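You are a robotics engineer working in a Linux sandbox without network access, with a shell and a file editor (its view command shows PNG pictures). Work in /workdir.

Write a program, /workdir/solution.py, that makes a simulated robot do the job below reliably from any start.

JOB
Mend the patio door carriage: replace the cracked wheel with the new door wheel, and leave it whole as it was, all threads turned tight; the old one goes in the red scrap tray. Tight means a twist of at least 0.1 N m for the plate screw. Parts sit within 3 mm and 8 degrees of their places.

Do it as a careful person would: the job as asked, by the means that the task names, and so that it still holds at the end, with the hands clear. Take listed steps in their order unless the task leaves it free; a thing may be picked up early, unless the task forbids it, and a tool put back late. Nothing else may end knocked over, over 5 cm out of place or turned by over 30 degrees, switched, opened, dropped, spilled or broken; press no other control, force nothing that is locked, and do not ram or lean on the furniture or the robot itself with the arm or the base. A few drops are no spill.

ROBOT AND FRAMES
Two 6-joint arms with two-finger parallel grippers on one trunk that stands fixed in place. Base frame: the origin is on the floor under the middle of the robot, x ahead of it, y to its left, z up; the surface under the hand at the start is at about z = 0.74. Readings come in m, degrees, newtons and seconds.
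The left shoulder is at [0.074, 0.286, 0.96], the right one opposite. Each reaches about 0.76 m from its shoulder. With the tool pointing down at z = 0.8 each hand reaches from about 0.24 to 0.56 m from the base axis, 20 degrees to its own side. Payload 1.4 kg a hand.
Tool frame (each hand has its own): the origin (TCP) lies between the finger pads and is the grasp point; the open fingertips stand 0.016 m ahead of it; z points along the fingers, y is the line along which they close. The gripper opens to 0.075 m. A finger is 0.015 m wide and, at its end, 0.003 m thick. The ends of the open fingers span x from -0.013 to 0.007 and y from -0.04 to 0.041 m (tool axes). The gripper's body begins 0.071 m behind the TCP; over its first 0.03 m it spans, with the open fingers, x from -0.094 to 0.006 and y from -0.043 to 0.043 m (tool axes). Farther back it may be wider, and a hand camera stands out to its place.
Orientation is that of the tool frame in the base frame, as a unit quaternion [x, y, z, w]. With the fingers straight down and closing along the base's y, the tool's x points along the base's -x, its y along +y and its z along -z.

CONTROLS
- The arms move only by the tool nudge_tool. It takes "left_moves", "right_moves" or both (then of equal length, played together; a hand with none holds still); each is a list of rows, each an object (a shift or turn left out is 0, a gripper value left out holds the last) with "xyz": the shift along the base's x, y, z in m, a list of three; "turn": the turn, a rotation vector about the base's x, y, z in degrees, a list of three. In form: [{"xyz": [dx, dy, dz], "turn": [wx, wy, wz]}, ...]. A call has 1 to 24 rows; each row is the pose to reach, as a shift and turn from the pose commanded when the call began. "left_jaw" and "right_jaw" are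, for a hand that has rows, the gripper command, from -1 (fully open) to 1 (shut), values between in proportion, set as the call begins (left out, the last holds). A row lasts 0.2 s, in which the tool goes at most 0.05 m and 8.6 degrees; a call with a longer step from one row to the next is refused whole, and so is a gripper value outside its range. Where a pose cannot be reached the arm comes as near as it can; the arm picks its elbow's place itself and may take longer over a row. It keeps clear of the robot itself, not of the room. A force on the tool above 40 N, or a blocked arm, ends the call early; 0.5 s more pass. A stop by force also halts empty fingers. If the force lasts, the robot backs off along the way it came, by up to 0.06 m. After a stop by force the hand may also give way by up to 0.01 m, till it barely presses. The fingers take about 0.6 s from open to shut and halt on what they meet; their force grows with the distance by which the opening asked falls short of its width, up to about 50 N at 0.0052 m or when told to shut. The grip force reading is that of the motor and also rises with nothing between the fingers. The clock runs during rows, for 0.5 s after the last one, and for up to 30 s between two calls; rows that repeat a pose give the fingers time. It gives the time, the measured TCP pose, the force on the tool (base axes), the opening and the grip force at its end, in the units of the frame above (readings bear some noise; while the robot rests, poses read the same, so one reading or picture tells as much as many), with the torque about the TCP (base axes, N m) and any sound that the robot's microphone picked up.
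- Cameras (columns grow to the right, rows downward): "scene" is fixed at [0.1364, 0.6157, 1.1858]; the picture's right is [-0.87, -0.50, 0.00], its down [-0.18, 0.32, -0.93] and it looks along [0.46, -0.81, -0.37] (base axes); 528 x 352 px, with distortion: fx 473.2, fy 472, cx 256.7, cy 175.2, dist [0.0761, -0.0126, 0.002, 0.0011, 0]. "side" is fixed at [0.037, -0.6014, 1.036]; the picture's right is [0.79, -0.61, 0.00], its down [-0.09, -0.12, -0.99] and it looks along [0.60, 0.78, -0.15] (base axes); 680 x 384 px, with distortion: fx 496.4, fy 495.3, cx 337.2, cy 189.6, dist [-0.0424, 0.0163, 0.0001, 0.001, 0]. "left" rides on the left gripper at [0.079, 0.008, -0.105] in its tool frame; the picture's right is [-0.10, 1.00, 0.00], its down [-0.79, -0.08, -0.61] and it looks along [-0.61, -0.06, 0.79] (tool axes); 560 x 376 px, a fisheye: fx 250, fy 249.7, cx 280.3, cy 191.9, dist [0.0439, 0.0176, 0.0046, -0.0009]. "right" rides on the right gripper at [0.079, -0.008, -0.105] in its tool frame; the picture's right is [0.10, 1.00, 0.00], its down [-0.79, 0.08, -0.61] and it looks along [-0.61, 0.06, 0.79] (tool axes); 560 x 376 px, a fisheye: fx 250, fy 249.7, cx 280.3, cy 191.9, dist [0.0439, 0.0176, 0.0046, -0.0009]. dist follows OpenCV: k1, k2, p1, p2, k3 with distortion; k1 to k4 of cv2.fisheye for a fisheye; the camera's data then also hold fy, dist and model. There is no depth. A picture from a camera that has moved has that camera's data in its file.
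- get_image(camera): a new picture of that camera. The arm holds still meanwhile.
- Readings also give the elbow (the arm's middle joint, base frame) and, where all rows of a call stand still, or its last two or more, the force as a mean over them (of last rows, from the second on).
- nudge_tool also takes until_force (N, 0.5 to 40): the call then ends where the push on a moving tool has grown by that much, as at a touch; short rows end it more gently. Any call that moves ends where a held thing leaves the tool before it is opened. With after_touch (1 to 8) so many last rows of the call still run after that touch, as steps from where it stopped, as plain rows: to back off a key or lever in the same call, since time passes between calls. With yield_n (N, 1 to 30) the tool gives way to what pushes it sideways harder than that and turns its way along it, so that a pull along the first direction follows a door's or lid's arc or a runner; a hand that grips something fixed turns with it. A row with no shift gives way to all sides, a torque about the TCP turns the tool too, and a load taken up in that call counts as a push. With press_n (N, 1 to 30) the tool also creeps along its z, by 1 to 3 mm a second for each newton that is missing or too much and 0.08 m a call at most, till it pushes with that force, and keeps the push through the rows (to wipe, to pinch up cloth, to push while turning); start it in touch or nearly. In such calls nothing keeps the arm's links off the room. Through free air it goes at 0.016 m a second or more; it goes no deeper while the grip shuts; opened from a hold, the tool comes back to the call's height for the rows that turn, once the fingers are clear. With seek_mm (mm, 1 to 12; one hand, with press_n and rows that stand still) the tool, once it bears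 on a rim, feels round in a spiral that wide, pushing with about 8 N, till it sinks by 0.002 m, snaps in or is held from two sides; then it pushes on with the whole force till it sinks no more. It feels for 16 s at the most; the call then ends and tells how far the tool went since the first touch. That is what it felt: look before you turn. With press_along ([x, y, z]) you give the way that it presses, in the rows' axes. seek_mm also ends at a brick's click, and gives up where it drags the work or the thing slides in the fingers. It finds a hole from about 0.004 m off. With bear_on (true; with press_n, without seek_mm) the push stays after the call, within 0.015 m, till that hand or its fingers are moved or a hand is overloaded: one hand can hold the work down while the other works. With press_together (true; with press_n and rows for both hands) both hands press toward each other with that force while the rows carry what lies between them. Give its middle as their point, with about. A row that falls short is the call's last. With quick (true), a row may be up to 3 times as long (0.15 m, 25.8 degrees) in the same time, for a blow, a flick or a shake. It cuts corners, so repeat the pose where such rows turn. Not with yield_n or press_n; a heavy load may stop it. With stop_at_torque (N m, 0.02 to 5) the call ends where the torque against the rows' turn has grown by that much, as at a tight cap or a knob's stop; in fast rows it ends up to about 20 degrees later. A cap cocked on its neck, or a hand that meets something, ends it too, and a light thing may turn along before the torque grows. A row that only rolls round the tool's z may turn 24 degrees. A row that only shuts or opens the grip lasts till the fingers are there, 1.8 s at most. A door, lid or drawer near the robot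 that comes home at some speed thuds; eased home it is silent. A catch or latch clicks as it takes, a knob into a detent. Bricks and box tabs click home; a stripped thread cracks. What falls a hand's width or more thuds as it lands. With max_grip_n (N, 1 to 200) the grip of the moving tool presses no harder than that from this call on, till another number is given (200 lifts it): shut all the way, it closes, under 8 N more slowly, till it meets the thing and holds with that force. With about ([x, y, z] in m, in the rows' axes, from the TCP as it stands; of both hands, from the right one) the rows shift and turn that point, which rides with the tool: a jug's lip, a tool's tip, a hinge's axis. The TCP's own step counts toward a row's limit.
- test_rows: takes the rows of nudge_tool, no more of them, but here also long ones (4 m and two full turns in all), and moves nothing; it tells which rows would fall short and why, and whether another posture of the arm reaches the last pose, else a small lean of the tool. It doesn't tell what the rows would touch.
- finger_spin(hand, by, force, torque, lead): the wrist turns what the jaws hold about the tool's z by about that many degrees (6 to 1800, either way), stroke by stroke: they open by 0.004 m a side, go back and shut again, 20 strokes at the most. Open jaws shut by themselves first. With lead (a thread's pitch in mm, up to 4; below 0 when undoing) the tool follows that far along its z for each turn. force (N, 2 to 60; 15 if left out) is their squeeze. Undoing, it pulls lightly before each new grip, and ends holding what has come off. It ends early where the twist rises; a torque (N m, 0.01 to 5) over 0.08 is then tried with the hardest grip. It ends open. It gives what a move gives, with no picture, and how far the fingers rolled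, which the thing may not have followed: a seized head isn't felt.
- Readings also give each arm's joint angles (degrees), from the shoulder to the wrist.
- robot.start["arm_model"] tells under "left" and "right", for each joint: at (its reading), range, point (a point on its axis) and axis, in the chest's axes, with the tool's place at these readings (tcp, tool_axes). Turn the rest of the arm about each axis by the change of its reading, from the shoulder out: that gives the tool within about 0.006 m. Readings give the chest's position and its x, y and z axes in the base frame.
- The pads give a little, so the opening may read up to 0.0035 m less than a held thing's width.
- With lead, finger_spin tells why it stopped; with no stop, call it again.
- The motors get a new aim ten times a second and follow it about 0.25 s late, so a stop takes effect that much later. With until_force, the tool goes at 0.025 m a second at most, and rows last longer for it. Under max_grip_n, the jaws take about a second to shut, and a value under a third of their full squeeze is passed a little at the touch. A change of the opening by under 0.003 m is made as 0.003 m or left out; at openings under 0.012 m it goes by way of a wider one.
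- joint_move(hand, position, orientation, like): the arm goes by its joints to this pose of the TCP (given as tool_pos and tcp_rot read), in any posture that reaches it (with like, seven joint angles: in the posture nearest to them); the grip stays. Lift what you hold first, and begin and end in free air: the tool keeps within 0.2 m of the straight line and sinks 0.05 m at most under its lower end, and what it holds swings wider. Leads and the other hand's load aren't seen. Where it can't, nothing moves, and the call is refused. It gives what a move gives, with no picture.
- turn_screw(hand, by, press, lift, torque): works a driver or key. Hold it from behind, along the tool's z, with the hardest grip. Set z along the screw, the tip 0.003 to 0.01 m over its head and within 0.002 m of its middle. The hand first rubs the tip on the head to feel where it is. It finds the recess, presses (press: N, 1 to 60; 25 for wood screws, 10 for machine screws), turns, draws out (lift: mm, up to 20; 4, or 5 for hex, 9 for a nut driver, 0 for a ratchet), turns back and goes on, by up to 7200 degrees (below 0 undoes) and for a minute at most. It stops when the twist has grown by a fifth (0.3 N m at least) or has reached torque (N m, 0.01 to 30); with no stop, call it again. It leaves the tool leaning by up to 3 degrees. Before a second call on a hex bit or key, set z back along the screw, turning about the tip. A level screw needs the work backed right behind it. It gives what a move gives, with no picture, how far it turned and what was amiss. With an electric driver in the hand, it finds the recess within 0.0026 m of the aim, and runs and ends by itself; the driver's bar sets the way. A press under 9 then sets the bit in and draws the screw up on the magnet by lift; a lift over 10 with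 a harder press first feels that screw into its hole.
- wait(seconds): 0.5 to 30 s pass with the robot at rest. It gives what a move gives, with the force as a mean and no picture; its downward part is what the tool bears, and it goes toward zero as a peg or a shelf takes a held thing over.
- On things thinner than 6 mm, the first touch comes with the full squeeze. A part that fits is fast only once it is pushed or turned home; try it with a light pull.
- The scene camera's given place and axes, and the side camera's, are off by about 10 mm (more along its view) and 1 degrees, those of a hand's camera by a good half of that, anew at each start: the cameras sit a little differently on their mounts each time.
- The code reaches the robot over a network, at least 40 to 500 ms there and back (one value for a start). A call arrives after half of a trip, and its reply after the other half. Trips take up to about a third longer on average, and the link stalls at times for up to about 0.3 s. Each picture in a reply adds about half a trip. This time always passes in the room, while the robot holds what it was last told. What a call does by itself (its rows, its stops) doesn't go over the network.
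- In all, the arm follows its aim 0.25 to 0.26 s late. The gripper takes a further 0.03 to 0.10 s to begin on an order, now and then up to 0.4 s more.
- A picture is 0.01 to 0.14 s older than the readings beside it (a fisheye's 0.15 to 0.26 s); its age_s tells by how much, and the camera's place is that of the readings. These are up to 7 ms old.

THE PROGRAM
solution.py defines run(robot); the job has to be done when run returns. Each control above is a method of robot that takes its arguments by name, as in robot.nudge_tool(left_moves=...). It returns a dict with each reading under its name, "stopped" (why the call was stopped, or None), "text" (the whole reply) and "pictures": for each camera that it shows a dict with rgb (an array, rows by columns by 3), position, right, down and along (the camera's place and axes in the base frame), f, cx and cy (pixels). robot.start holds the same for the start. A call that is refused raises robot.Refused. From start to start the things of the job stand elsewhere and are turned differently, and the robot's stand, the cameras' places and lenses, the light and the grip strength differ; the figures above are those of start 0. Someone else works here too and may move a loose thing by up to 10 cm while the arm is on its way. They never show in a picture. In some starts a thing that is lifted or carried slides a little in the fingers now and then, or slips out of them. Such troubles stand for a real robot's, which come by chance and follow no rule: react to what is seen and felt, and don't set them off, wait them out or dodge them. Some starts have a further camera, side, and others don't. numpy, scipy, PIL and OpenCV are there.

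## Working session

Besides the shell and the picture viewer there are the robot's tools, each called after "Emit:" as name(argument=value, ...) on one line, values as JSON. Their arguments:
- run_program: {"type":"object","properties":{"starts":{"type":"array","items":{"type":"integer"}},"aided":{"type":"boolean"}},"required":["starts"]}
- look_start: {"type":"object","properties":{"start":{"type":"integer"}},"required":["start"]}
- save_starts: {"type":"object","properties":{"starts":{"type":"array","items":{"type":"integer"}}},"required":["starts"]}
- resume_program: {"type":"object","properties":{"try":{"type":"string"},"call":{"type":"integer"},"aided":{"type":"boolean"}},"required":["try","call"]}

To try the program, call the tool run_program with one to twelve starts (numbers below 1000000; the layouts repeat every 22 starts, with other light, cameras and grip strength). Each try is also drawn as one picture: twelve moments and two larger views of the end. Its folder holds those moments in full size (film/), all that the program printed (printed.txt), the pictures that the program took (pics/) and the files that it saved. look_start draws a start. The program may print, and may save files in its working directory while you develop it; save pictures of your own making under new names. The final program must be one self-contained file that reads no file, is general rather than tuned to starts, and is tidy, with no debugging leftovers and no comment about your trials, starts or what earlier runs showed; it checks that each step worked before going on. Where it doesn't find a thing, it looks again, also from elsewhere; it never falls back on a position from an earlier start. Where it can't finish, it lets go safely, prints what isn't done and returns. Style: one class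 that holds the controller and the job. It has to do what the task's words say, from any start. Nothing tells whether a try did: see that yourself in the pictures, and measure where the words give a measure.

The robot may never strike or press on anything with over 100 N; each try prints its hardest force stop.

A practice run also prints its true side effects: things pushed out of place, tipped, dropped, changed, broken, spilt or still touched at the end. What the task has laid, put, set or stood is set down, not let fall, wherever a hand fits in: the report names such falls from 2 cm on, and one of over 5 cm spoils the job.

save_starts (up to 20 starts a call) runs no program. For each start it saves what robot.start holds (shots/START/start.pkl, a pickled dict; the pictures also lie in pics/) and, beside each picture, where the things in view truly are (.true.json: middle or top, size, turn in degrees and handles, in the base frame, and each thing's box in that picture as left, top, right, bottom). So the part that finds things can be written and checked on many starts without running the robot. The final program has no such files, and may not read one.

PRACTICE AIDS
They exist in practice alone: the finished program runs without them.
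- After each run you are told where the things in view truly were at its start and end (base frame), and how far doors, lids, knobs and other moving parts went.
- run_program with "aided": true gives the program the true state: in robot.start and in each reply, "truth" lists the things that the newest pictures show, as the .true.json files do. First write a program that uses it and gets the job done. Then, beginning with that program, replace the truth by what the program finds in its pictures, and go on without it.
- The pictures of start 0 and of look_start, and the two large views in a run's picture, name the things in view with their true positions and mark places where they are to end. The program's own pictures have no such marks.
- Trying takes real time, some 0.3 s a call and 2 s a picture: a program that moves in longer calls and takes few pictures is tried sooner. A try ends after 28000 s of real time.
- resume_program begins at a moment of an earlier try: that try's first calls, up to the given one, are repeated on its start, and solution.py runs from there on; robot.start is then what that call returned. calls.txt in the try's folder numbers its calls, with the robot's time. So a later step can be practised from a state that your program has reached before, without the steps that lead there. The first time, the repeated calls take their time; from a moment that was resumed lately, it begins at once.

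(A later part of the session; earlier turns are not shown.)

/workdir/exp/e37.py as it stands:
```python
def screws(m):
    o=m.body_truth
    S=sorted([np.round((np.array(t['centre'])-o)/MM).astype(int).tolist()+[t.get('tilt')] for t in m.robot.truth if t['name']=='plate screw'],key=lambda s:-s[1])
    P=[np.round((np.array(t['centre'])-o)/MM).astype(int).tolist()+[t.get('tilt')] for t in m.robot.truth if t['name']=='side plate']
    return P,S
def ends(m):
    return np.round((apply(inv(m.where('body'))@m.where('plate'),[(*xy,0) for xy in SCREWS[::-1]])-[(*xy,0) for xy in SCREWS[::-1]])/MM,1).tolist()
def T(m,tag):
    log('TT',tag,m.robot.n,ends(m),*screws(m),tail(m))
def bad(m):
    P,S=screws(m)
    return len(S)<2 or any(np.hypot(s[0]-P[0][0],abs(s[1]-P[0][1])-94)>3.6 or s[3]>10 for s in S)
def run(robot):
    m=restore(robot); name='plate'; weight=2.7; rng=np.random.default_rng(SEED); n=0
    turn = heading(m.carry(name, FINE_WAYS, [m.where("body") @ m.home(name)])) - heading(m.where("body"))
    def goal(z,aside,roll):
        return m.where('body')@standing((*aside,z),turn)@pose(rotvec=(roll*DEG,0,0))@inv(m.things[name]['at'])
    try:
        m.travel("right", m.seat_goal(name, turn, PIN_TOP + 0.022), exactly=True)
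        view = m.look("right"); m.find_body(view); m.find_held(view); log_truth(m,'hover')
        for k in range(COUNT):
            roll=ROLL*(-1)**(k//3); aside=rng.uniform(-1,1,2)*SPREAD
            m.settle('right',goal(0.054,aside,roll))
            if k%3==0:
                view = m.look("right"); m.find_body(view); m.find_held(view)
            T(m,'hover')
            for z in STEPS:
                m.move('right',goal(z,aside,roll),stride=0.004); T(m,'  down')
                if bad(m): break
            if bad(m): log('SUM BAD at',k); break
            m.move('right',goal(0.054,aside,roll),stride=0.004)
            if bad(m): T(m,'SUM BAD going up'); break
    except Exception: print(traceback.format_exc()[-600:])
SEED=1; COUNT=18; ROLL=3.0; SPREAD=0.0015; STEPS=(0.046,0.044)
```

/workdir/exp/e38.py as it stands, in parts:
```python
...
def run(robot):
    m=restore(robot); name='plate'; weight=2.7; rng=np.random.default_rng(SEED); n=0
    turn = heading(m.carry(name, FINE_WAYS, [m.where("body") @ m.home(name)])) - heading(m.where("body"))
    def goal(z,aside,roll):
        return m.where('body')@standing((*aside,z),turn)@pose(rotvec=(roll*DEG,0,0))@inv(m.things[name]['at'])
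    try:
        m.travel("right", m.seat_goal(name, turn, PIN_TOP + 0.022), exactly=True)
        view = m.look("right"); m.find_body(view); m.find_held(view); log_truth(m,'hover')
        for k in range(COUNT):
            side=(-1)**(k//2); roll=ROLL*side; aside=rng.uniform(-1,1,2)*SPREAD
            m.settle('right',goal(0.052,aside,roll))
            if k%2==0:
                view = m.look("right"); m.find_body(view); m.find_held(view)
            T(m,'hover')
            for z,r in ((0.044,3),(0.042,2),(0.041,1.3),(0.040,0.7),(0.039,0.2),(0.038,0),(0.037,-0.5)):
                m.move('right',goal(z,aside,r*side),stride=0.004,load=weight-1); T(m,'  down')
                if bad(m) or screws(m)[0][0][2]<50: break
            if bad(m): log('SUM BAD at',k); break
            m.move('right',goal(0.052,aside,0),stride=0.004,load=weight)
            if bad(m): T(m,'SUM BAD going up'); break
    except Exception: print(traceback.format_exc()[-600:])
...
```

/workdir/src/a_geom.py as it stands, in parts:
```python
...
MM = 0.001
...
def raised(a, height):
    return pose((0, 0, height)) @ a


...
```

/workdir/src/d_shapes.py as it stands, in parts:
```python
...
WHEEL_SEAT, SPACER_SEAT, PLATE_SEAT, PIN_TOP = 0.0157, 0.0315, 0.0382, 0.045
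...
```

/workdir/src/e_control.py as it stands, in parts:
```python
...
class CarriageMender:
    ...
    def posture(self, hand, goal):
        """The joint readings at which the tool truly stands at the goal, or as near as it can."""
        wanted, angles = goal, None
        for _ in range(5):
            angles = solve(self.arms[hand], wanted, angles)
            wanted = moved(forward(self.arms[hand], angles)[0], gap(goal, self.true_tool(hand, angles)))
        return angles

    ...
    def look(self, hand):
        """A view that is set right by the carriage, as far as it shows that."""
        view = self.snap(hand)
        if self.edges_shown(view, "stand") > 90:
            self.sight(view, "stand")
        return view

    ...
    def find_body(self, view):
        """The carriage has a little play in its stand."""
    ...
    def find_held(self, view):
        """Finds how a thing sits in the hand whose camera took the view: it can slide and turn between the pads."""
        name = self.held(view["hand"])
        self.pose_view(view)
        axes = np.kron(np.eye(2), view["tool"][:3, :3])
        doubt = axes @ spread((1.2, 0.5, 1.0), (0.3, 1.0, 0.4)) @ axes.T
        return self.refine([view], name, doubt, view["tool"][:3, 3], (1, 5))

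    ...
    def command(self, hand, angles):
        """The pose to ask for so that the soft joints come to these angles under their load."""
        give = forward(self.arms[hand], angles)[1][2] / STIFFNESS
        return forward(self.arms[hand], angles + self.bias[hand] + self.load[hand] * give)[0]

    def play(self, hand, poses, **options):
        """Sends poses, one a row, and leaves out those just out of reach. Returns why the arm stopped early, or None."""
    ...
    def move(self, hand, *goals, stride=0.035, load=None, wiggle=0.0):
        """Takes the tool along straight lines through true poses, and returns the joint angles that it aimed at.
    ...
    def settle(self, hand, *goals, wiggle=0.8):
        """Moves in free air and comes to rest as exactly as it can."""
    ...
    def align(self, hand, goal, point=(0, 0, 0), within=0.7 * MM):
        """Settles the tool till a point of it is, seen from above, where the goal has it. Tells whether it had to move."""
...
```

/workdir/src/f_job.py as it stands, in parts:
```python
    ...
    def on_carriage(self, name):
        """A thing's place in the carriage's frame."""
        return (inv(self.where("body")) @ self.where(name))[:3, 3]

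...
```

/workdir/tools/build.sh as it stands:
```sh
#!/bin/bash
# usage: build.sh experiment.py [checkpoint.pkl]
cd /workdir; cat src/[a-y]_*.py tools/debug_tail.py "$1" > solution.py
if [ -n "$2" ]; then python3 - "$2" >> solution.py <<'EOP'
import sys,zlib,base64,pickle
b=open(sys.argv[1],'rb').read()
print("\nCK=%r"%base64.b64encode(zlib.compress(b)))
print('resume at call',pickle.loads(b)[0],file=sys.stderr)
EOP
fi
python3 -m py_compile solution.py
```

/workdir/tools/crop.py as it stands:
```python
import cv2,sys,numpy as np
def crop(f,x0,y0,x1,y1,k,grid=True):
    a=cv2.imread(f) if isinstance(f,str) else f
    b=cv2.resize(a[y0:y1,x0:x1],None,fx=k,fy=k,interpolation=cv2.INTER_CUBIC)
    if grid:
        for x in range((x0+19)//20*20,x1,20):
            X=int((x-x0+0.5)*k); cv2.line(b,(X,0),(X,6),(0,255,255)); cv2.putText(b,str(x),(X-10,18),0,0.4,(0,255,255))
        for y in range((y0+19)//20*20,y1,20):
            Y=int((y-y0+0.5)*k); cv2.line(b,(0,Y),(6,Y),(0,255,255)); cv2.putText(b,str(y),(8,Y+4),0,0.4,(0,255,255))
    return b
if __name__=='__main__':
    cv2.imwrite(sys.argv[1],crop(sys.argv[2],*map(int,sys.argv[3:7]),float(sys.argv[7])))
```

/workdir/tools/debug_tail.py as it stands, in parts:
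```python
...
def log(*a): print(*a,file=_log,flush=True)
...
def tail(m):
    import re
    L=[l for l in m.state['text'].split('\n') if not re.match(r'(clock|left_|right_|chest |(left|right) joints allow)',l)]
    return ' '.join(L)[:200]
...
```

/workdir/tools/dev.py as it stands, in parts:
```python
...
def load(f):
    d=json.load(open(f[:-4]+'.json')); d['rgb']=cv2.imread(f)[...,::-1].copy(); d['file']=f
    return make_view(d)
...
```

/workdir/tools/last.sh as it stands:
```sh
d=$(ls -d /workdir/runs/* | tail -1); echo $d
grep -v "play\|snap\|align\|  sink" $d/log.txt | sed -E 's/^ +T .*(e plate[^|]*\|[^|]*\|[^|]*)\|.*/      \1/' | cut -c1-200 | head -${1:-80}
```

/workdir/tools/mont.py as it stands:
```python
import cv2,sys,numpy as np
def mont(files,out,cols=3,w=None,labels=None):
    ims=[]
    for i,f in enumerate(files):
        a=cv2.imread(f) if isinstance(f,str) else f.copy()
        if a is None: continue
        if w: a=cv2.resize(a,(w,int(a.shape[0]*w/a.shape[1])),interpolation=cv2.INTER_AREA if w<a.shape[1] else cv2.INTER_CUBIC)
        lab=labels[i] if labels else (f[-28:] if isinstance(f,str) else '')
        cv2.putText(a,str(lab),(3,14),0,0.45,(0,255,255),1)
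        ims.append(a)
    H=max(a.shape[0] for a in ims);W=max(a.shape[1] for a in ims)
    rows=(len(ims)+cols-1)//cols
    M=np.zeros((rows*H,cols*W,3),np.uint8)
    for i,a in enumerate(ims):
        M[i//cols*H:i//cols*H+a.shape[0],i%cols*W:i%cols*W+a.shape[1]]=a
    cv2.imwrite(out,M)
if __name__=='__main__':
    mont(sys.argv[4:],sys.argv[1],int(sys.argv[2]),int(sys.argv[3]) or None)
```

Emit:
resume_program(try="runs/066_start64", call=283, aided=true)

```text
start 64: the program ran to its end; ended at 656 s after 15 calls; force stops 0; side effects: bog cover is still touched; picture: runs/072_start64/film.png
truly, at the start (base frame, m): door wheel middle [0.513, 0.181, 0.748], turned -84.0 degrees; door wheel middle [0.484, -0.04, 0.764], turned -90.0 degrees; side plate middle [0.49, 0.0, 0.788], turned -90.0 degrees; plate screw middle [0.49, 0.094, 0.782], turned -90.0 degrees; plate screw middle [0.49, -0.094, 0.782], turned -90.0 degrees; cracked wheel middle [0.484, 0.04, 0.764], turned -90.0 degrees; red scrap tray top [0.606, 0.066, 0.744], turned 90.0 degrees; electric cross screwdriver middle [0.558, -0.268, 0.899], turned -81.0 degrees; carriage body middle [0.49, 0.0, 0.767], turned -90.0 degrees; way bar (green end pushed in: it drives in; red: o middle [0.553, -0.268, 0.848], slid to 0.005 (shut -0.005, open 0.005); electric cross screwdriver shaft middle [0.558, -0.268, 0.795], turned to -0.0 degrees (shut 0.0, open 360.0); tool block middle [0.559, -0.268, 0.775], turned -81.0 degrees; scrap tray middle [0.606, 0.066, 0.754], turned 0.0 degrees
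truly, at the end (base frame, m): door wheel middle [0.484, 0.039, 0.764], turned -146.0 degrees; spacer ring middle [0.484, 0.039, 0.775], turned -90.0 degrees; door wheel middle [0.484, -0.04, 0.764], turned -90.0 degrees; spacer ring middle [0.484, -0.04, 0.775], turned -90.0 degrees; side plate middle [0.491, 0.0, 0.797], turned -90.0 degrees; plate screw middle [0.492, 0.094, 0.794], turned 150.0 degrees; plate screw middle [0.492, -0.096, 0.786], turned 5.0 degrees; cracked wheel middle [0.608, 0.064, 0.752], turned -143.0 degrees; red scrap tray top [0.606, 0.066, 0.744], turned 90.0 degrees; carriage body middle [0.49, 0.0, 0.767], turned -90.0 degrees; scrap tray middle [0.606, 0.066, 0.754], turned 0.0 degrees; electric cross screwdriver shaft middle [0.558, -0.267, 0.795], turned to 10196.3 degrees (shut 0.0, open 360.0); way bar (green end pushed in: it drives in; red: o middle [0.564, -0.266, 0.848], slid to -0.005 (shut -0.005, open 0.005); tool block middle [0.558, -0.268, 0.775], turned -81.0 degrees; electric cross screwdriver middle [0.56, -0.266, 0.899], turned -81.0 degrees; leaflet middle [0.794, -0.073, 0.873], turned -91.0 degrees
truly, parts that move: way bar (green end pushed in: it drives in; red: o slides from -5 (shut) to 5 (open) mm: 5 at the start, -5 to 5 on the way, -5 at the end; electric cross screwdriver shaft turns from 0 (shut) to 360 (open) degrees: -0 at the start, -0 to 10196.3 on the way, 10196.3 at the end
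```

```bash
cd /workdir; d=$(ls -d runs/* | tail -1); echo $d; grep -E "^TT|SUM" $d/log.txt | cut -c1-170
```

```text
runs/072_start64
TT hover 297 [[-0.1, 1.1, 57.3], [1.4, 1.2, 49.3]] [[1, 1, 62, 2]] [[1, 95, 60, 2], [4, -96, 51, 46]] 
TT   down 298 [[-0.5, 0.8, 52.1], [0.3, 1.0, 43.9]] [[1, 0, 57, 2]] [[2, 95, 55, 2], [2, -96, 46, 34]] 
SUM BAD at 0
```

```bash
cd /workdir; d=runs/072_start64; grep -vE "align|snap" $d/log.txt | tail -22 | sed -E 's/^ +T .*(e plate[^|]*\|[^|]*\|[^|]*)\|.*/      \1/' | cut -c1-200; ls $d/pics | tail -8; python3 - <<'E'
import sys; sys.path.insert(0,'tools')
import cv2,glob
f=sorted(glob.glob('runs/072_start64/pics/*right.png'))
from crop import crop
from mont import mont
mont([crop(x,80,60,480,260,2.4) for x in f[-2:]],'view/a.png',1)
E
```

```text
      e plate [-120, -28, 9] 0 | e screw [-119, 66, 8] 0 | e screw [-119, -122, 8] 0 
      play 291 right 7 [-0.3, 0.4, 0.9, -0.0, 0.0, -0.1] [-0.3, -0.8, 0.2] 0.0517  {'max_grip_n': 40, 'right_jaw': 1.0} 
      play 292 right 9 [-2.2, -1.6, -4.4, -0.5, 0.7, -0.1] [0.1, -1.1, -3.6] 0.0517   
>> lifted plate [-2.0, -1.5, -4.2, -0.4, 0.6, -0.1]  plate@[-121.6, -29.7, 21.9] 
      e plate [-121, -30, 31] 0 | e screw [-120, 65, 24] 0 | e screw [-120, -123, 25] 0 
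sight right stand 0.6 227 [0.1, 0.0, -0.2, 0.0, 0.0, -0.0] 0.2
refine plate 1 0.69 172 [-0.6, 0.1, -0.5, 0.1, -0.1, -0.1] 1
travel right [0.4757 0.0074 0.8312] lift 0 least 24 3
      play 294 right 19 [-1.2, -0.1, -0.1, 0.0, 0.3, -0.1] [-1.4, -0.7, -2.9] 0.0517   
sight right stand 0.72 407 [0.1, -0.8, -0.6, -0.1, -0.1, 0.0] 1.4
body 0.67 175 [0.2, -0.1, 0.0, -0.0, -0.0, 0.0]
refine plate 1 0.72 181 [0.1, -0.0, -0.0, 0.0, -0.0, 0.0] 1
>> hover  plate@[-0.7, 0.3, 67.7] 
      e plate [0, 0, 77] 0 | e screw [0, 95, 71] 0 | e screw [1, -93, 70] 0 
      play 296 right 13 [0.1, 0.8, 0.5, 0.1, -0.0, 0.2] [-0.7, -0.9, -2.4] 0.0517   
sight right stand 0.71 365 [0.2, -0.1, -0.4, 0.0, 0.0, 0.0] 0.5
body 0.69 132 [0.2, -0.1, 0.0, -0.0, -0.0, 0.0]
refine plate 1 0.71 178 [-0.1, -0.2, 0.4, -0.6, -0.2, 0.3] 1
TT hover 297 [[-0.1, 1.1, 57.3], [1.4, 1.2, 49.3]] [[1, 1, 62, 2]] [[1, 95, 60, 2], [4, -96, 51, 46]] 
      play 298 right 6 [-0.3, 0.1, 3.9, -0.5, -0.3, 0.2] [2.1, 0.3, -0.8] 0.0517   
TT   down 298 [[-0.5, 0.8, 52.1], [0.3, 1.0, 43.9]] [[1, 0, 57, 2]] [[2, 95, 55, 2], [2, -96, 46, 34]] 
SUM BAD at 0
332_right.json
332_right.png
337_right.json
337_right.png
339_right.json
339_right.png
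341_right.json
341_right.png
```

View /workdir/view/a.png

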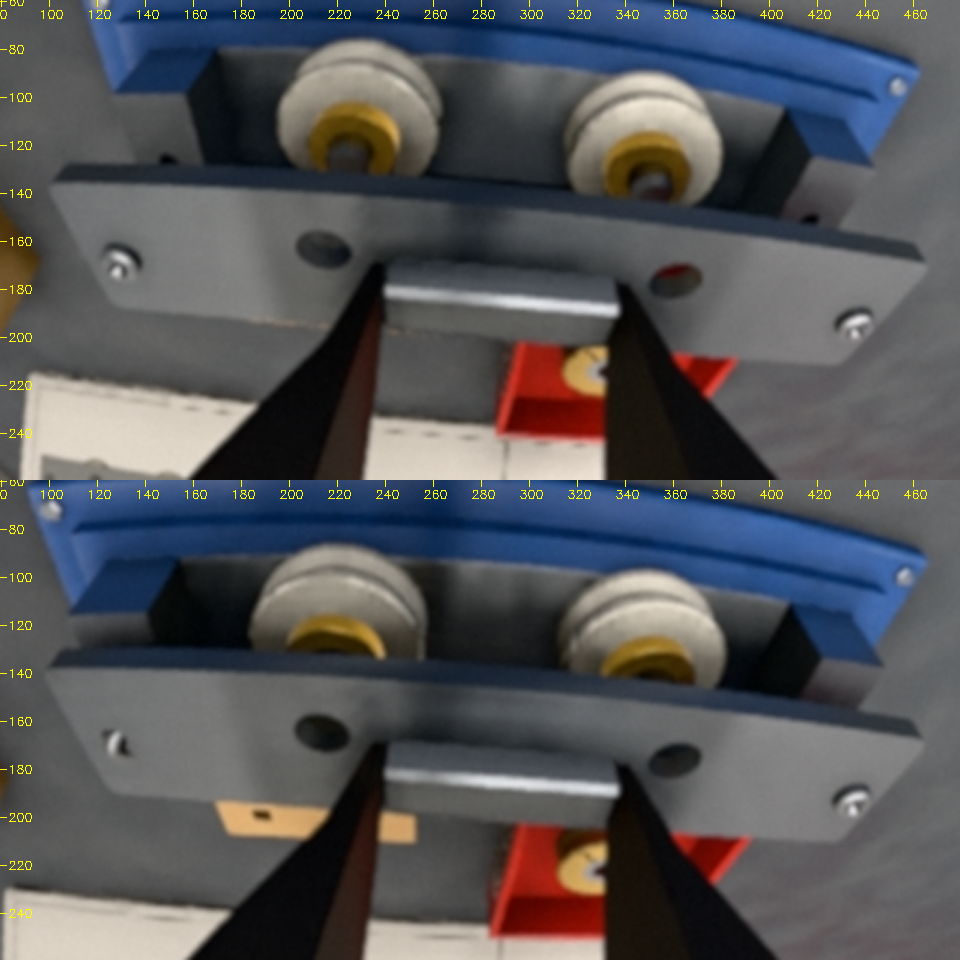

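```bash
cd /workdir; python3 - <<'E'
s=open('exp/e38.py').read()
s=s.replace("m.settle('right',goal(0.052,aside,roll))","m.settle('right',goal(0.060,aside,roll),wiggle=0.5)")
s=s.replace("((0.044,3),","((0.049,3),(0.044,3),").replace("m.move('right',goal(0.052,aside,0),stride=0.004,load=weight)","m.move('right',goal(0.060,aside,0),stride=0.004,load=weight)")
open('exp/e38.py','w').write(s)
E
tools/build.sh exp/e38.py runs/066_start64/ck_09.pkl
```

```text
resume at call 283
```

Emit:
resume_program(try="runs/066_start64", call=283, aided=true)

```text
start 64: the program ran to its end; ended at 714 s after 53 calls; force stops 0; side effects: bog cover is still touched; picture: runs/073_start64/film.png
truly, at the start (base frame, m): door wheel middle [0.513, 0.181, 0.748], turned -84.0 degrees; door wheel middle [0.484, -0.04, 0.764], turned -90.0 degrees; side plate middle [0.49, 0.0, 0.788], turned -90.0 degrees; plate screw middle [0.49, 0.094, 0.782], turned -90.0 degrees; plate screw middle [0.49, -0.094, 0.782], turned -90.0 degrees; cracked wheel middle [0.484, 0.04, 0.764], turned -90.0 degrees; red scrap tray top [0.606, 0.066, 0.744], turned 90.0 degrees; electric cross screwdriver middle [0.558, -0.268, 0.899], turned -81.0 degrees; carriage body middle [0.49, 0.0, 0.767], turned -90.0 degrees; way bar (green end pushed in: it drives in; red: o middle [0.553, -0.268, 0.848], slid to 0.005 (shut -0.005, open 0.005); electric cross screwdriver shaft middle [0.558, -0.268, 0.795], turned to -0.0 degrees (shut 0.0, open 360.0); tool block middle [0.559, -0.268, 0.775], turned -81.0 degrees; scrap tray middle [0.606, 0.066, 0.754], turned 0.0 degrees
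truly, at the end (base frame, m): door wheel middle [0.484, 0.04, 0.764], turned -144.0 degrees; spacer ring middle [0.484, 0.039, 0.775], turned -79.0 degrees; door wheel middle [0.484, -0.041, 0.764], turned -89.0 degrees; spacer ring middle [0.484, -0.04, 0.775], turned -89.0 degrees; side plate middle [0.49, -0.001, 0.79], turned -90.0 degrees; plate screw middle [0.484, 0.096, 0.787], turned 76.0 degrees; plate screw middle [0.49, -0.094, 0.786], turned 53.0 degrees; cracked wheel middle [0.608, 0.064, 0.752], turned -143.0 degrees; red scrap tray top [0.606, 0.066, 0.744], turned 90.0 degrees; carriage body middle [0.49, 0.0, 0.767], turned -90.0 degrees; scrap tray middle [0.606, 0.066, 0.754], turned 0.0 degrees; electric cross screwdriver shaft middle [0.558, -0.267, 0.795], turned to 10196.3 degrees (shut 0.0, open 360.0); tool block middle [0.558, -0.268, 0.775], turned -81.0 degrees; way bar (green end pushed in: it drives in; red: o middle [0.564, -0.266, 0.848], slid to -0.005 (shut -0.005, open 0.005); electric cross screwdriver middle [0.56, -0.266, 0.899], turned -81.0 degrees; leaflet middle [0.794, -0.073, 0.873], turned -91.0 degrees
truly, parts that move: way bar (green end pushed in: it drives in; red: o slides from -5 (shut) to 5 (open) mm: 5 at the start, -5 to 5 on the way, -5 at the end; electric cross screwdriver shaft turns from 0 (shut) to 360 (open) degrees: -0 at the start, -0 to 10196.3 on the way, 10196.3 at the end
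```

```bash
cd /workdir; d=$(ls -d runs/* | tail -1); echo $d; grep -E "^TT|SUM" $d/log.txt | cut -c1-170
```

```text
runs/073_start64
TT hover 297 [[0.3, 0.8, 64.7], [0.7, 1.0, 55.0]] [[1, 0, 69, 3]] [[2, 96, 68, 3], [2, -92, 58, 3]] 
TT   down 298 [[-1.1, 0.5, 56.0], [-0.9, 0.7, 46.1]] [[0, 0, 60, 3]] [[1, 95, 59, 3], [1, -93, 50, 3]] 
TT   down 299 [[-2.4, -3.1, 50.1], [-3.1, -3.0, 42.4]] [[-2, -4, 56, 2]] [[0, 89, 54, 2], [-3, -98, 47, 0]] 
TT   down 300 [[-0.9, -1.9, 49.4], [-1.1, -1.8, 43.4]] [[0, -3, 55, 2]] [[2, 90, 52, 2], [-2, -98, 47, 0]] 
TT   down 301 [[-1.3, -1.8, 47.8], [-1.4, -1.8, 43.4]] [[0, -3, 55, 2]] [[1, 90, 52, 2], [-2, -98, 47, 2]] 
TT   down 302 [[-1.1, -1.2, 46.6], [-0.7, -1.1, 44.2]] [[0, -2, 55, 1]] [[1, 91, 50, 1], [-1, -97, 48, 1]] 
TT   down 303 [[-0.8, 0.1, 40.1], [-0.6, 0.1, 38.9]] [[0, 0, 49, 1]] [[0, 94, 46, 0], [0, -94, 46, 0]] 
TT hover 305 [[-1.2, 0.1, 64.7], [-1.3, 0.3, 55.6]] [[-1, 0, 69, 3]] [[-1, 95, 68, 3], [-1, -93, 59, 3]] 
TT   down 306 [[-1.3, 1.2, 54.3], [-1.3, 1.5, 43.9]] [[-1, 1, 58, 3]] [[-1, 96, 58, 3], [-1, -94, 47, 5]] 
TT   down 307 [[-1.3, 0.2, 49.8], [-1.1, 0.5, 40.1]] [[-1, 0, 54, 3]] [[-1, 95, 53, 3], [0, -94, 46, 0]] 
TT   down 308 [[-0.9, -0.1, 45.4], [-1.3, 0.1, 38.9]] [[0, -1, 52, 2]] [[0, 94, 49, 2], [0, -94, 46, 0]] 
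TT   down 309 [[-1.1, -0.1, 43.9], [-1.2, -0.1, 39.1]] [[0, -1, 51, 2]] [[0, 94, 48, 2], [0, -94, 46, 0]] 
TT   down 310 [[-1.7, 0.6, 42.0], [-1.4, 0.6, 39.3]] [[0, -1, 49, 1]] [[0, 94, 46, 0], [0, -94, 46, 0]] 
TT hover 313 [[1.0, -0.5, 53.0], [-0.9, -0.2, 62.0]] [[0, 0, 66, 3]] [[1, 94, 56, 3], [0, -94, 65, 3]] 
TT   down 314 [[0.1, -0.8, 45.1], [-0.4, -0.5, 55.0]] [[0, 0, 60, 3]] [[0, 94, 49, 3], [1, -94, 59, 3]] 
TT   down 315 [[1.6, 0.8, 42.0], [1.1, 1.0, 51.1]] [[2, 1, 56, 3]] [[3, 95, 47, 0], [3, -93, 55, 3]] 
TT   down 316 [[1.7, 0.5, 43.1], [1.6, 0.5, 48.7]] [[2, 1, 56, 2]] [[3, 95, 47, 2], [3, -93, 52, 2]] 
TT   down 317 [[2.2, 0.2, 43.3], [1.5, 0.3, 48.2]] [[2, 1, 56, 2]] [[3, 95, 47, 2], [3, -93, 52, 2]] 
TT   down 318 [[2.3, 0.4, 44.3], [1.4, 0.4, 45.7]] [[2, 1, 55, 1]] [[3, 95, 48, 1], [3, -93, 49, 1]] 
TT   down 319 [[2.0, 0.6, 44.3], [1.9, 0.6, 45.1]] [[2, 1, 55, 0]] [[3, 95, 48, 0], [3, -93, 49, 0]] 
TT   down 320 [[1.8, 0.8, 45.0], [1.8, 0.8, 44.7]] [[2, 1, 55, 1]] [[3, 95, 49, 1], [3, -93, 49, 1]] 
TT   down 321 [[2.1, 0.3, 45.3], [1.8, 0.3, 44.2]] [[2, 1, 55, 1]] [[3, 95, 49, 1], [3, -93, 48, 1]] 
TT hover 323 [[0.8, -0.4, 57.9], [1.0, -0.2, 67.3]] [[1, 0, 72, 3]] [[2, 94, 62, 3], [2, -94, 71, 3]] 
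TT   down 324 [[-1.2, -0.3, 44.1], [-0.5, -0.0, 53.9]] [[-1, 0, 59, 3]] [[-3, 93, 48, 3], [2, -94, 58, 3]] 
TT   down 325 [[-0.6, 0.1, 39.5], [0.3, 0.4, 49.6]] [[0, 0, 54, 3]] [[0, 94, 46, 0], [2, -94, 53, 3]] 
TT   down 326 [[0.7, -0.1, 38.6], [1.1, 0.1, 46.4]] [[0, 1, 52, 2]] [[0, 94, 46, 0], [3, -93, 50, 2]] 
TT   down 327 [[0.9, -0.1, 38.3], [0.6, -0.1, 43.3]] [[0, 1, 50, 2]] [[0, 94, 46, 0], [2, -93, 47, 2]] 
TT   down 328 [[0.4, 0.0, 38.3], [0.2, 0.0, 41.2]] [[0, 1, 49, 1]] [[0, 94, 46, 0], [0, -94, 46, 0]] 
TT hover 331 [[-1.2, -0.6, 65.0], [1.0, -0.3, 55.8]] [[0, -1, 69, 3]] [[0, 93, 68, 3], [0, -95, 59, 3]] 
TT   down 332 [[-1.6, -2.0, 54.0], [-1.1, -1.8, 44.8]] [[-1, -2, 59, 3]] [[-1, 93, 58, 3], [-1, -95, 49, 3]] 
TT   down 333 [[-0.4, -0.9, 49.9], [0.0, -0.7, 40.5]] [[0, -1, 54, 3]] [[0, 94, 53, 3], [0, -94, 46, 0]] 
TT   down 334 [[0.1, -0.7, 47.2], [-0.2, -0.5, 39.6]] [[0, -1, 52, 2]] [[1, 93, 50, 2], [0, -94, 46, 0]] 
TT   down 335 [[-0.8, -0.4, 45.4], [-0.6, -0.3, 38.9]] [[0, -1, 52, 2]] [[1, 93, 49, 2], [0, -94, 46, 0]] 
TT   down 336 [[0.0, -1.6, 42.4], [-0.0, -1.6, 38.7]] [[0, -1, 50, 1]] [[-6, 96, 47, 5], [0, -94, 46, 0]] 
SUM BAD at 4
```

```bash
cd /workdir; python3 - <<'E'
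s=open('exp/e37.py').read()
a=s.index("        for k in range(COUNT):"); b=s.index("    except Exception")
s=s[:a]+'''        for k in range(COUNT):
            aside=rng.uniform(-1,1,2)*SPREAD
            if k%4==0:
                m.settle('right',goal(0.060,aside,0))
                view = m.look("right"); m.find_body(view); m.find_held(view)
            m.align('right',goal(HOVER,aside,0),m.things[name]['at'][:3,3],1.0*MM)
            before=(ends(m),screws(m)[1])
            if bad(m): T(m,'SUM BAD hovering'); break
            m.load['right']=weight-1.5
            seat=m.command('right',m.posture('right',goal(PLATE_SEAT,aside,0)))
            m.play('right',[raised(seat,-OVER),seat,seat])
            log('TT',k,m.robot.n,*before,'->',np.round(m.on_carriage('plate')/MM,1).tolist(),*screws(m),m.state['right_wrist_force'],tail(m))
            if bad(m): log('SUM BAD at',k); break
            n+=screws(m)[0][0][2]<51
            m.move('right',goal(0.040,(0,0),0),load=weight)
            m.move('right',goal(0.060,(0,0),0),stride=0.01,load=weight)
            if bad(m): T(m,'SUM BAD going up'); break
        log('SUM good',n)
'''+s[b:]
s=s.replace('COUNT=18','COUNT=30').replace('SPREAD=0.0015','SPREAD=0.0005; HOVER=0.052; OVER=0.012')
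open('exp/e39.py','w').write(s)
E
tools/build.sh exp/e39.py runs/066_start64/ck_09.pkl
```

```text
resume at call 283
```

Emit:
resume_program(try="runs/066_start64", call=283, aided=true)

```text
start 64: the program ran to its end; ended at 751 s after 61 calls; force stops 0; side effects: bog cover is still touched; picture: runs/074_start64/film.png
truly, at the start (base frame, m): door wheel middle [0.513, 0.181, 0.748], turned -84.0 degrees; door wheel middle [0.484, -0.04, 0.764], turned -90.0 degrees; side plate middle [0.49, 0.0, 0.788], turned -90.0 degrees; plate screw middle [0.49, 0.094, 0.782], turned -90.0 degrees; plate screw middle [0.49, -0.094, 0.782], turned -90.0 degrees; cracked wheel middle [0.484, 0.04, 0.764], turned -90.0 degrees; red scrap tray top [0.606, 0.066, 0.744], turned 90.0 degrees; electric cross screwdriver middle [0.558, -0.268, 0.899], turned -81.0 degrees; carriage body middle [0.49, 0.0, 0.767], turned -90.0 degrees; way bar (green end pushed in: it drives in; red: o middle [0.553, -0.268, 0.848], slid to 0.005 (shut -0.005, open 0.005); electric cross screwdriver shaft middle [0.558, -0.268, 0.795], turned to -0.0 degrees (shut 0.0, open 360.0); tool block middle [0.559, -0.268, 0.775], turned -81.0 degrees; scrap tray middle [0.606, 0.066, 0.754], turned 0.0 degrees
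truly, at the end (base frame, m): door wheel middle [0.483, 0.039, 0.764], turned -146.0 degrees; spacer ring middle [0.484, 0.039, 0.775], turned -88.0 degrees; door wheel middle [0.483, -0.04, 0.764], turned -90.0 degrees; spacer ring middle [0.483, -0.04, 0.775], turned -90.0 degrees; side plate middle [0.49, -0.001, 0.788], turned -90.0 degrees; plate screw middle [0.49, 0.094, 0.786], turned 142.0 degrees; plate screw middle [0.489, -0.095, 0.786], turned -18.0 degrees; cracked wheel middle [0.608, 0.064, 0.752], turned -143.0 degrees; red scrap tray top [0.606, 0.066, 0.744], turned 90.0 degrees; carriage body middle [0.49, 0.0, 0.767], turned -90.0 degrees; scrap tray middle [0.606, 0.066, 0.754], turned 0.0 degrees; electric cross screwdriver shaft middle [0.558, -0.267, 0.795], turned to 10196.3 degrees (shut 0.0, open 360.0); tool block middle [0.558, -0.268, 0.775], turned -81.0 degrees; way bar (green end pushed in: it drives in; red: o middle [0.564, -0.266, 0.848], slid to -0.005 (shut -0.005, open 0.005); electric cross screwdriver middle [0.56, -0.266, 0.899], turned -81.0 degrees; leaflet middle [0.794, -0.073, 0.873], turned -91.0 degrees
truly, parts that move: way bar (green end pushed in: it drives in; red: o slides from -5 (shut) to 5 (open) mm: 5 at the start, -5 to 5 on the way, -5 at the end; electric cross screwdriver shaft turns from 0 (shut) to 360 (open) degrees: -0 at the start, -0 to 10196.3 on the way, 10196.3 at the end
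```

```bash
cd /workdir; d=$(ls -d runs/* | tail -1); echo $d; grep -E "^TT|SUM" $d/log.txt | sed 's/, /,/g' | cut -c1-200
```

```text
runs/074_start64
TT 0 299 [[0.1,0.2,51.7],[-0.0,0.2,52.0]] [[2,95,55,0],[2,-93,56,0]] -> [-1.3,0.1,38.0] [[-1,0,48,0]] [[0,94,46,0],[0,-94,46,0]] [-1.6,-0.8,-1.3] 
TT 1 303 [[0.8,0.4,52.0],[0.4,0.4,51.7]] [[2,95,56,0],[2,-93,55,0]] -> [-1.6,-0.0,38.3] [[0,-1,48,0]] [[0,94,46,0],[0,-94,46,0]] [2.1,1.2,-1.0] 
TT 2 307 [[-0.6,-0.4,50.6],[-1.0,-0.4,50.7]] [[1,94,54,0],[0,-94,55,0]] -> [-0.9,-1.0,38.0] [[0,-1,48,0]] [[0,94,46,0],[0,-94,46,0]] [-2.6,-2.1,-2.6] 
TT 3 311 [[0.3,-0.8,51.1],[0.4,-0.8,51.1]] [[1,94,55,0],[1,-95,55,0]] -> [-0.4,0.2,38.0] [[0,-1,48,0]] [[0,94,46,0],[0,-94,46,0]] [1.5,-0.3,-2.5] 
TT 4 318 [[-0.5,-0.8,50.5],[-0.6,-0.8,50.8]] [[1,94,54,0],[0,-95,54,0]] -> [-0.3,-0.0,38.2] [[0,-1,48,0]] [[0,94,46,0],[0,-94,46,0]] [1.7,1.0,-0.9] 
TT 5 325 [[1.2,0.4,53.5],[1.3,0.4,53.5]] [[3,95,57,0],[2,-93,57,0]] -> [1.6,0.3,44.5] [[2,0,54,0]] [[3,95,48,0],[3,-93,48,0]] [-0.4,-0.5,0.7] 
TT 6 331 [[-0.4,-0.3,50.8],[-0.2,-0.3,50.9]] [[1,95,54,0],[0,-94,55,0]] -> [-1.2,-0.4,38.2] [[-1,-1,48,0]] [[0,94,46,0],[0,-94,46,0]] [0.5,0.1,-2.1] 
TT 7 337 [[0.2,-0.1,51.9],[0.1,-0.1,51.9]] [[2,95,56,0],[1,-94,55,0]] -> [-1.2,-0.7,38.2] [[-1,-1,48,0]] [[0,94,46,0],[0,-94,46,0]] [-2.4,-0.3,-2.8] 
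TT 8 344 [[0.2,0.3,51.4],[0.0,0.3,51.1]] [[0,95,54,0],[1,-94,54,0]] -> [-0.1,-1.0,38.6] [[0,-1,48,0]] [[0,94,46,0],[-1,-95,46,18]] [0.2,0.3,-1.1] 
SUM BAD at 8
SUM good 7
```

```bash
cd /workdir; sed -i 's/or s\[3\]>10 for s in S/or s[3]>28 for s in S/; s/COUNT=30/COUNT=45/; s/SEED=1/SEED=2/' exp/e39.py; tools/build.sh exp/e39.py runs/066_start64/ck_09.pkl; cat > tools/tt.sh <<'E'
d=$(ls -d /workdir/runs/* | tail -1); echo $d; grep -E "^TT|SUM" $d/log.txt | sed -E 's/, /,/g; s/\[\[0,94,46,0\],\[0,-94,46,0\]\].*/ok/' | cut -c1-${1:-200}
E
chmod +x tools/tt.sh
```

```text
resume at call 283
```

Emit:
resume_program(try="runs/066_start64", call=283, aided=true)

```text
start 64: the program ran to its end; ended at 806 s after 82 calls; force stops 0; side effects: bog cover is still touched; picture: runs/075_start64/film.png
truly, at the start (base frame, m): door wheel middle [0.513, 0.181, 0.748], turned -84.0 degrees; door wheel middle [0.484, -0.04, 0.764], turned -90.0 degrees; side plate middle [0.49, 0.0, 0.788], turned -90.0 degrees; plate screw middle [0.49, 0.094, 0.782], turned -90.0 degrees; plate screw middle [0.49, -0.094, 0.782], turned -90.0 degrees; cracked wheel middle [0.484, 0.04, 0.764], turned -90.0 degrees; red scrap tray top [0.606, 0.066, 0.744], turned 90.0 degrees; electric cross screwdriver middle [0.558, -0.268, 0.899], turned -81.0 degrees; carriage body middle [0.49, 0.0, 0.767], turned -90.0 degrees; way bar (green end pushed in: it drives in; red: o middle [0.553, -0.268, 0.848], slid to 0.005 (shut -0.005, open 0.005); electric cross screwdriver shaft middle [0.558, -0.268, 0.795], turned to -0.0 degrees (shut 0.0, open 360.0); tool block middle [0.559, -0.268, 0.775], turned -81.0 degrees; scrap tray middle [0.606, 0.066, 0.754], turned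 0.0 degrees
truly, at the end (base frame, m): door wheel middle [0.483, 0.039, 0.764], turned -143.0 degrees; spacer ring middle [0.483, 0.039, 0.775], turned -78.0 degrees; door wheel middle [0.484, -0.04, 0.764], turned -88.0 degrees; spacer ring middle [0.484, -0.041, 0.775], turned -85.0 degrees; side plate middle [0.489, -0.001, 0.788], turned -90.0 degrees; plate screw middle [0.582, 0.265, 0.744], turned 47.0 degrees; plate screw middle [0.49, -0.094, 0.786], turned 30.0 degrees; cracked wheel middle [0.608, 0.064, 0.752], turned -143.0 degrees; red scrap tray top [0.606, 0.066, 0.744], turned 90.0 degrees; carriage body middle [0.49, 0.0, 0.767], turned -90.0 degrees; scrap tray middle [0.606, 0.066, 0.754], turned 0.0 degrees; electric cross screwdriver shaft middle [0.558, -0.267, 0.795], turned to 10196.3 degrees (shut 0.0, open 360.0); tool block middle [0.558, -0.268, 0.775], turned -81.0 degrees; way bar (green end pushed in: it drives in; red: o middle [0.564, -0.266, 0.848], slid to -0.005 (shut -0.005, open 0.005); electric cross screwdriver middle [0.56, -0.266, 0.899], turned -81.0 degrees; leaflet middle [0.794, -0.073, 0.873], turned -91.0 degrees
truly, parts that move: way bar (green end pushed in: it drives in; red: o slides from -5 (shut) to 5 (open) mm: 5 at the start, -5 to 5 on the way, -5 at the end; electric cross screwdriver shaft turns from 0 (shut) to 360 (open) degrees: -0 at the start, -0 to 10196.3 on the way, 10196.3 at the end
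```

```bash
cd /workdir; tools/tt.sh
```

```text
/workdir/runs/075_start64
TT 0 302 [[-0.9,-0.1,52.9],[-0.8,-0.1,52.8]] [[1,95,57,0],[1,-93,56,0]] -> [-0.4,0.5,39.7] [[0,0,49,0]] ok
TT 1 306 [[-0.3,-1.2,51.7],[0.7,-1.2,52.3]] [[1,94,55,0],[1,-95,56,0]] -> [-1.5,-0.4,38.1] [[0,-1,48,0]] [[0,94,46,0],[1,-96,46,22]] [0.6,0.6,-2.0] 
TT 2 313 [[-0.3,0.0,51.5],[-0.2,0.0,51.6]] [[1,95,55,0],[1,-93,55,0]] -> [-1.2,-1.1,38.5] [[-1,-1,48,0]] ok
TT 3 317 [[-0.7,-0.8,52.0],[-0.6,-0.8,52.1]] [[0,95,56,0],[0,-94,56,0]] -> [-0.9,-0.9,38.1] [[0,-1,48,0]] ok
TT 4 324 [[0.1,0.1,52.4],[0.4,0.1,52.2]] [[0,94,56,0],[1,-94,56,0]] -> [-1.0,-0.9,37.9] [[-1,-1,48,0]] ok
TT 5 330 [[0.1,-0.5,53.7],[-0.1,-0.5,53.5]] [[2,94,57,0],[1,-95,58,0]] -> [-1.1,0.7,39.2] [[-1,0,50,6]] ok
TT 6 338 [[-1.6,-1.8,50.2],[-1.7,-1.8,51.9]] [[-1,92,54,2],[0,-96,58,6]] -> [-0.5,0.4,40.3] [[-1,0,51,6]] ok
TT 7 344 [[0.0,-0.2,51.7],[-0.6,-0.2,52.1]] [[2,93,56,7],[1,-95,58,7]] -> [-0.6,-0.6,39.0] [[-1,-1,50,6]] ok
TT 8 353 [[0.1,0.9,51.7],[0.4,0.9,51.6]] [[1,96,55,1],[1,-93,55,1]] -> [-0.1,-0.4,38.4] [[-1,0,48,0]] ok
TT 9 358 [[-0.5,-0.1,51.1],[-0.6,-0.1,51.2]] [[0,94,55,0],[0,-94,54,0]] -> [-1.0,0.5,38.2] [[-1,0,48,0]] [[-1,94,46,0],[-1,-94,46,0]] [1.5,1.2,-0.7] 
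TT 10 365 [[-0.7,-0.0,52.9],[-0.1,-0.0,53.0]] [[-1,92,56,0],[1,-94,57,0]] -> [-1.1,-0.3,38.4] [[-1,-1,48,0]] [[91,264,4,75],[0,-94,46,0]] [1.8,0.9,-0.7] 
SUM BAD at 10
SUM good 9
```

```bash
cd /workdir; for r in runs/0[2-6]*; do if [ $(wc -l < $r/calls.txt) -gt 150 ]; then s=$(grep -h -o "the [a-z ]* slipped" $r/printed.txt | sed 's/the //; s/ slipped//' | tr '\n' ','); [ -n "$s" ] && echo -n "${r#runs/}:$s  "; fi; done; echo; ls -d runs/0[2-6]* | sed 's/.*start//' | sort -un | wc -l; grep -h "left the\|leaves\|slid" runs/0[3-6]*/log.txt | cut -c1-260 | head -8
```

```text
026_start3:new wheel,new wheel,  028_start3:plate,  031_start20:spacer,  034_start12:plate,  038_start6:driver,  039_start25:new wheel,  039_start34:new wheel,plate,  045_start40:plate,  046_start40:plate,  058_start52:plate,  066_start59:spacer,  067_start100:driver,  
64
      play 35 left 7 [1.9, 1.6, 0.6, 0.2, -0.1, 0.4] [-1.4, 0.8, 0.3] 0.0517 stopped in row 1 (left hand): the held thing left the tool; the commanded pose is now the measured one {'max_grip_n': 6, 'left_jaw': 1.0} heard: click stopped in row 1 (left hand): th
>> pinched 0.0517  driver@[-161.0, 201.7, 137.5] heard: click stopped in row 1 (left hand): the held thing left the tool; the commanded pose is now the measured one
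      play 336 left 7 [-2.6, -0.5, -0.2, 0.0, -0.0, -0.4] [-1.4, 0.6, 0.8] 0.0509 stopped in row 1 (left hand): the held thing left the tool; the commanded pose is now the measured one {'max_grip_n': 6, 'left_jaw': 1.0} heard: click stops so far: 1 stopped in 
>> pinched 0.0509  driver@[-154.4, 200.8, 143.2] heard: click stops so far: 1 stopped in row 1 (left hand): the held thing left the tool; the commanded pose is now the measured one
      play 280 left 7 [-0.3, -0.1, 1.7, -0.3, -0.1, -0.7] [-3.2, 1.5, 0.0] 0.0516 stopped in row 4 (left hand): the held thing left the tool; the commanded pose is now the measured one {'max_grip_n': 6, 'left_jaw': 1.0} heard: click stopped in row 4 (left hand
>> pinched 0.0516  driver@[-75.2, 131.3, 139.7] heard: click stopped in row 4 (left hand): the held thing left the tool; the commanded pose is now the measured one
      play 278 left 7 [-0.9, 1.0, 0.9, -0.3, -0.0, -0.2] [-2.7, 0.3, -0.2] 0.0513 stopped in row 1 (left hand): the held thing left the tool; the commanded pose is now the measured one {'max_grip_n': 6, 'left_jaw': 1.0} heard: click stopped in row 1 (left hand
>> pinched 0.0513  driver@[-77.8, 123.9, 138.0] heard: click stopped in row 1 (left hand): the held thing left the tool; the commanded pose is now the measured one
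```

```bash
cd /workdir; ls runs/066_start64/pics/*right.png | head -12 | tr '\n' ' '; python3 - <<'E'
import sys; sys.path.insert(0,'tools')
import cv2,glob
f=sorted(glob.glob('runs/066_start64/pics/*right.png'))
from crop import crop
from mont import mont
mont([f[4],f[5]],'view/a.png',1,1000)
E
```

```text
runs/066_start64/pics/000_right.png runs/066_start64/pics/004_right.png runs/066_start64/pics/006_right.png runs/066_start64/pics/009_right.png runs/066_start64/pics/011_right.png runs/066_start64/pics/014_right.png runs/066_start64/pics/016_right.png runs/066_start64/pics/029_right.png runs/066_start64/pics/032_right.png runs/066_start64/pics/039_right.png runs/066_start64/pics/059_right.png runs/066_start64/pics/064_right.png 
```

View /workdir/view/a.png

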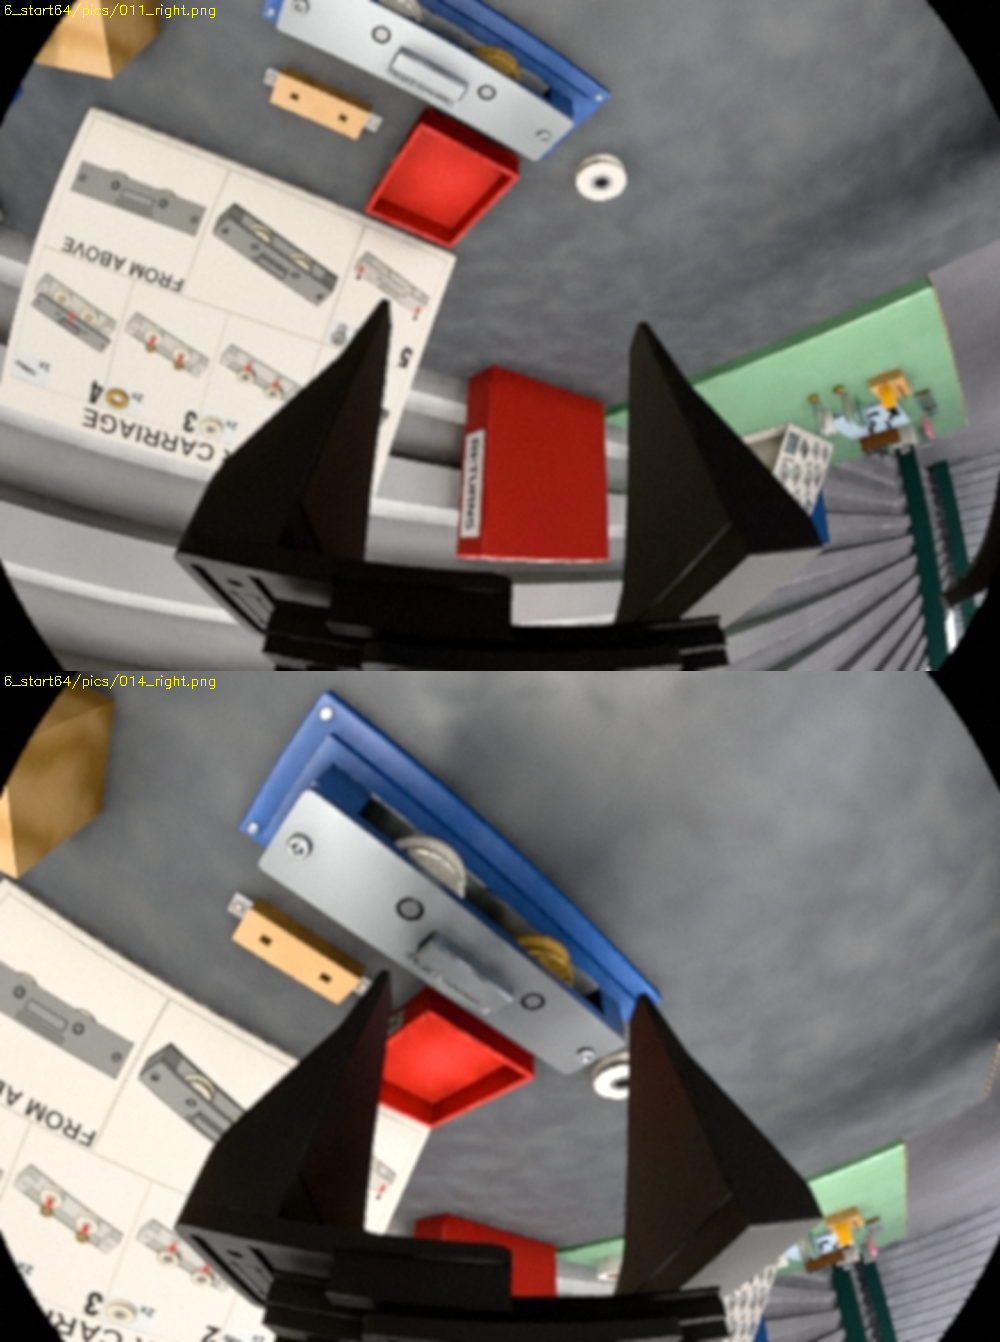

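```bash
cd /workdir; python3 - <<'E'
s=open('exp/e37.py').read()
a=s.index("        for k in range(COUNT):"); b=s.index("    except Exception")
s=s[:a]+'''        for rise,stride in ((0.03,0.006),(0.03,0.012),(0.04,0.025)):
            for z,dx in ((0.06,0),(0.06,0),(0.06,0),(0.06,0),(0.06,0.001),(0.06,0.001),(0.056,0),(0.052,0),(0.052,0)):
                m.move('right',goal(z+rise,(dx,0),0),stride=0.02)
                m.move('right',goal(z,(dx,0),0),stride=stride)
                log('TT',rise,stride,z,dx,ends(m))
'''+s[b:]
open('exp/e40.py','w').write(s)
E
tools/build.sh exp/e40.py runs/066_start64/ck_09.pkl
```

```text
resume at call 283
```

Emit:
resume_program(try="runs/066_start64", call=283, aided=true)

```text
start 64: the program ran to its end; ended at 738 s after 67 calls; force stops 0; side effects: bog cover is still touched; picture: runs/076_start64/film.png
truly, at the start (base frame, m): door wheel middle [0.513, 0.181, 0.748], turned -84.0 degrees; door wheel middle [0.484, -0.04, 0.764], turned -90.0 degrees; side plate middle [0.49, 0.0, 0.788], turned -90.0 degrees; plate screw middle [0.49, 0.094, 0.782], turned -90.0 degrees; plate screw middle [0.49, -0.094, 0.782], turned -90.0 degrees; cracked wheel middle [0.484, 0.04, 0.764], turned -90.0 degrees; red scrap tray top [0.606, 0.066, 0.744], turned 90.0 degrees; electric cross screwdriver middle [0.558, -0.268, 0.899], turned -81.0 degrees; carriage body middle [0.49, 0.0, 0.767], turned -90.0 degrees; way bar (green end pushed in: it drives in; red: o middle [0.553, -0.268, 0.848], slid to 0.005 (shut -0.005, open 0.005); electric cross screwdriver shaft middle [0.558, -0.268, 0.795], turned to -0.0 degrees (shut 0.0, open 360.0); tool block middle [0.559, -0.268, 0.775], turned -81.0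 degrees; scrap tray middle [0.606, 0.066, 0.754], turned 0.0 degrees
truly, at the end (base frame, m): door wheel middle [0.484, 0.04, 0.764], turned -146.0 degrees; spacer ring middle [0.483, 0.039, 0.775], turned -91.0 degrees; door wheel middle [0.484, -0.04, 0.764], turned -90.0 degrees; spacer ring middle [0.484, -0.04, 0.775], turned -90.0 degrees; side plate middle [0.493, 0.001, 0.808], turned -90.0 degrees; plate screw middle [0.494, 0.096, 0.803], turned 150.0 degrees; plate screw middle [0.493, -0.092, 0.801], turned 18.0 degrees; cracked wheel middle [0.608, 0.064, 0.752], turned -143.0 degrees; red scrap tray top [0.606, 0.066, 0.744], turned 90.0 degrees; carriage body middle [0.49, 0.0, 0.767], turned -90.0 degrees; scrap tray middle [0.606, 0.066, 0.754], turned 0.0 degrees; way bar (green end pushed in: it drives in; red: o middle [0.564, -0.266, 0.848], slid to -0.005 (shut -0.005, open 0.005); electric cross screwdriver shaft middle [0.558, -0.267, 0.795], turned to 10196.3 degrees (shut 0.0, open 360.0); tool block middle [0.558, -0.268, 0.775], turned -81.0 degrees; electric cross screwdriver middle [0.56, -0.266, 0.899], turned -81.0 degrees; leaflet middle [0.794, -0.073, 0.873], turned -91.0 degrees
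truly, parts that move: way bar (green end pushed in: it drives in; red: o slides from -5 (shut) to 5 (open) mm: 5 at the start, -5 to 5 on the way, -5 at the end; electric cross screwdriver shaft turns from 0 (shut) to 360 (open) degrees: -0 at the start, -0 to 10196.3 on the way, 10196.3 at the end
```

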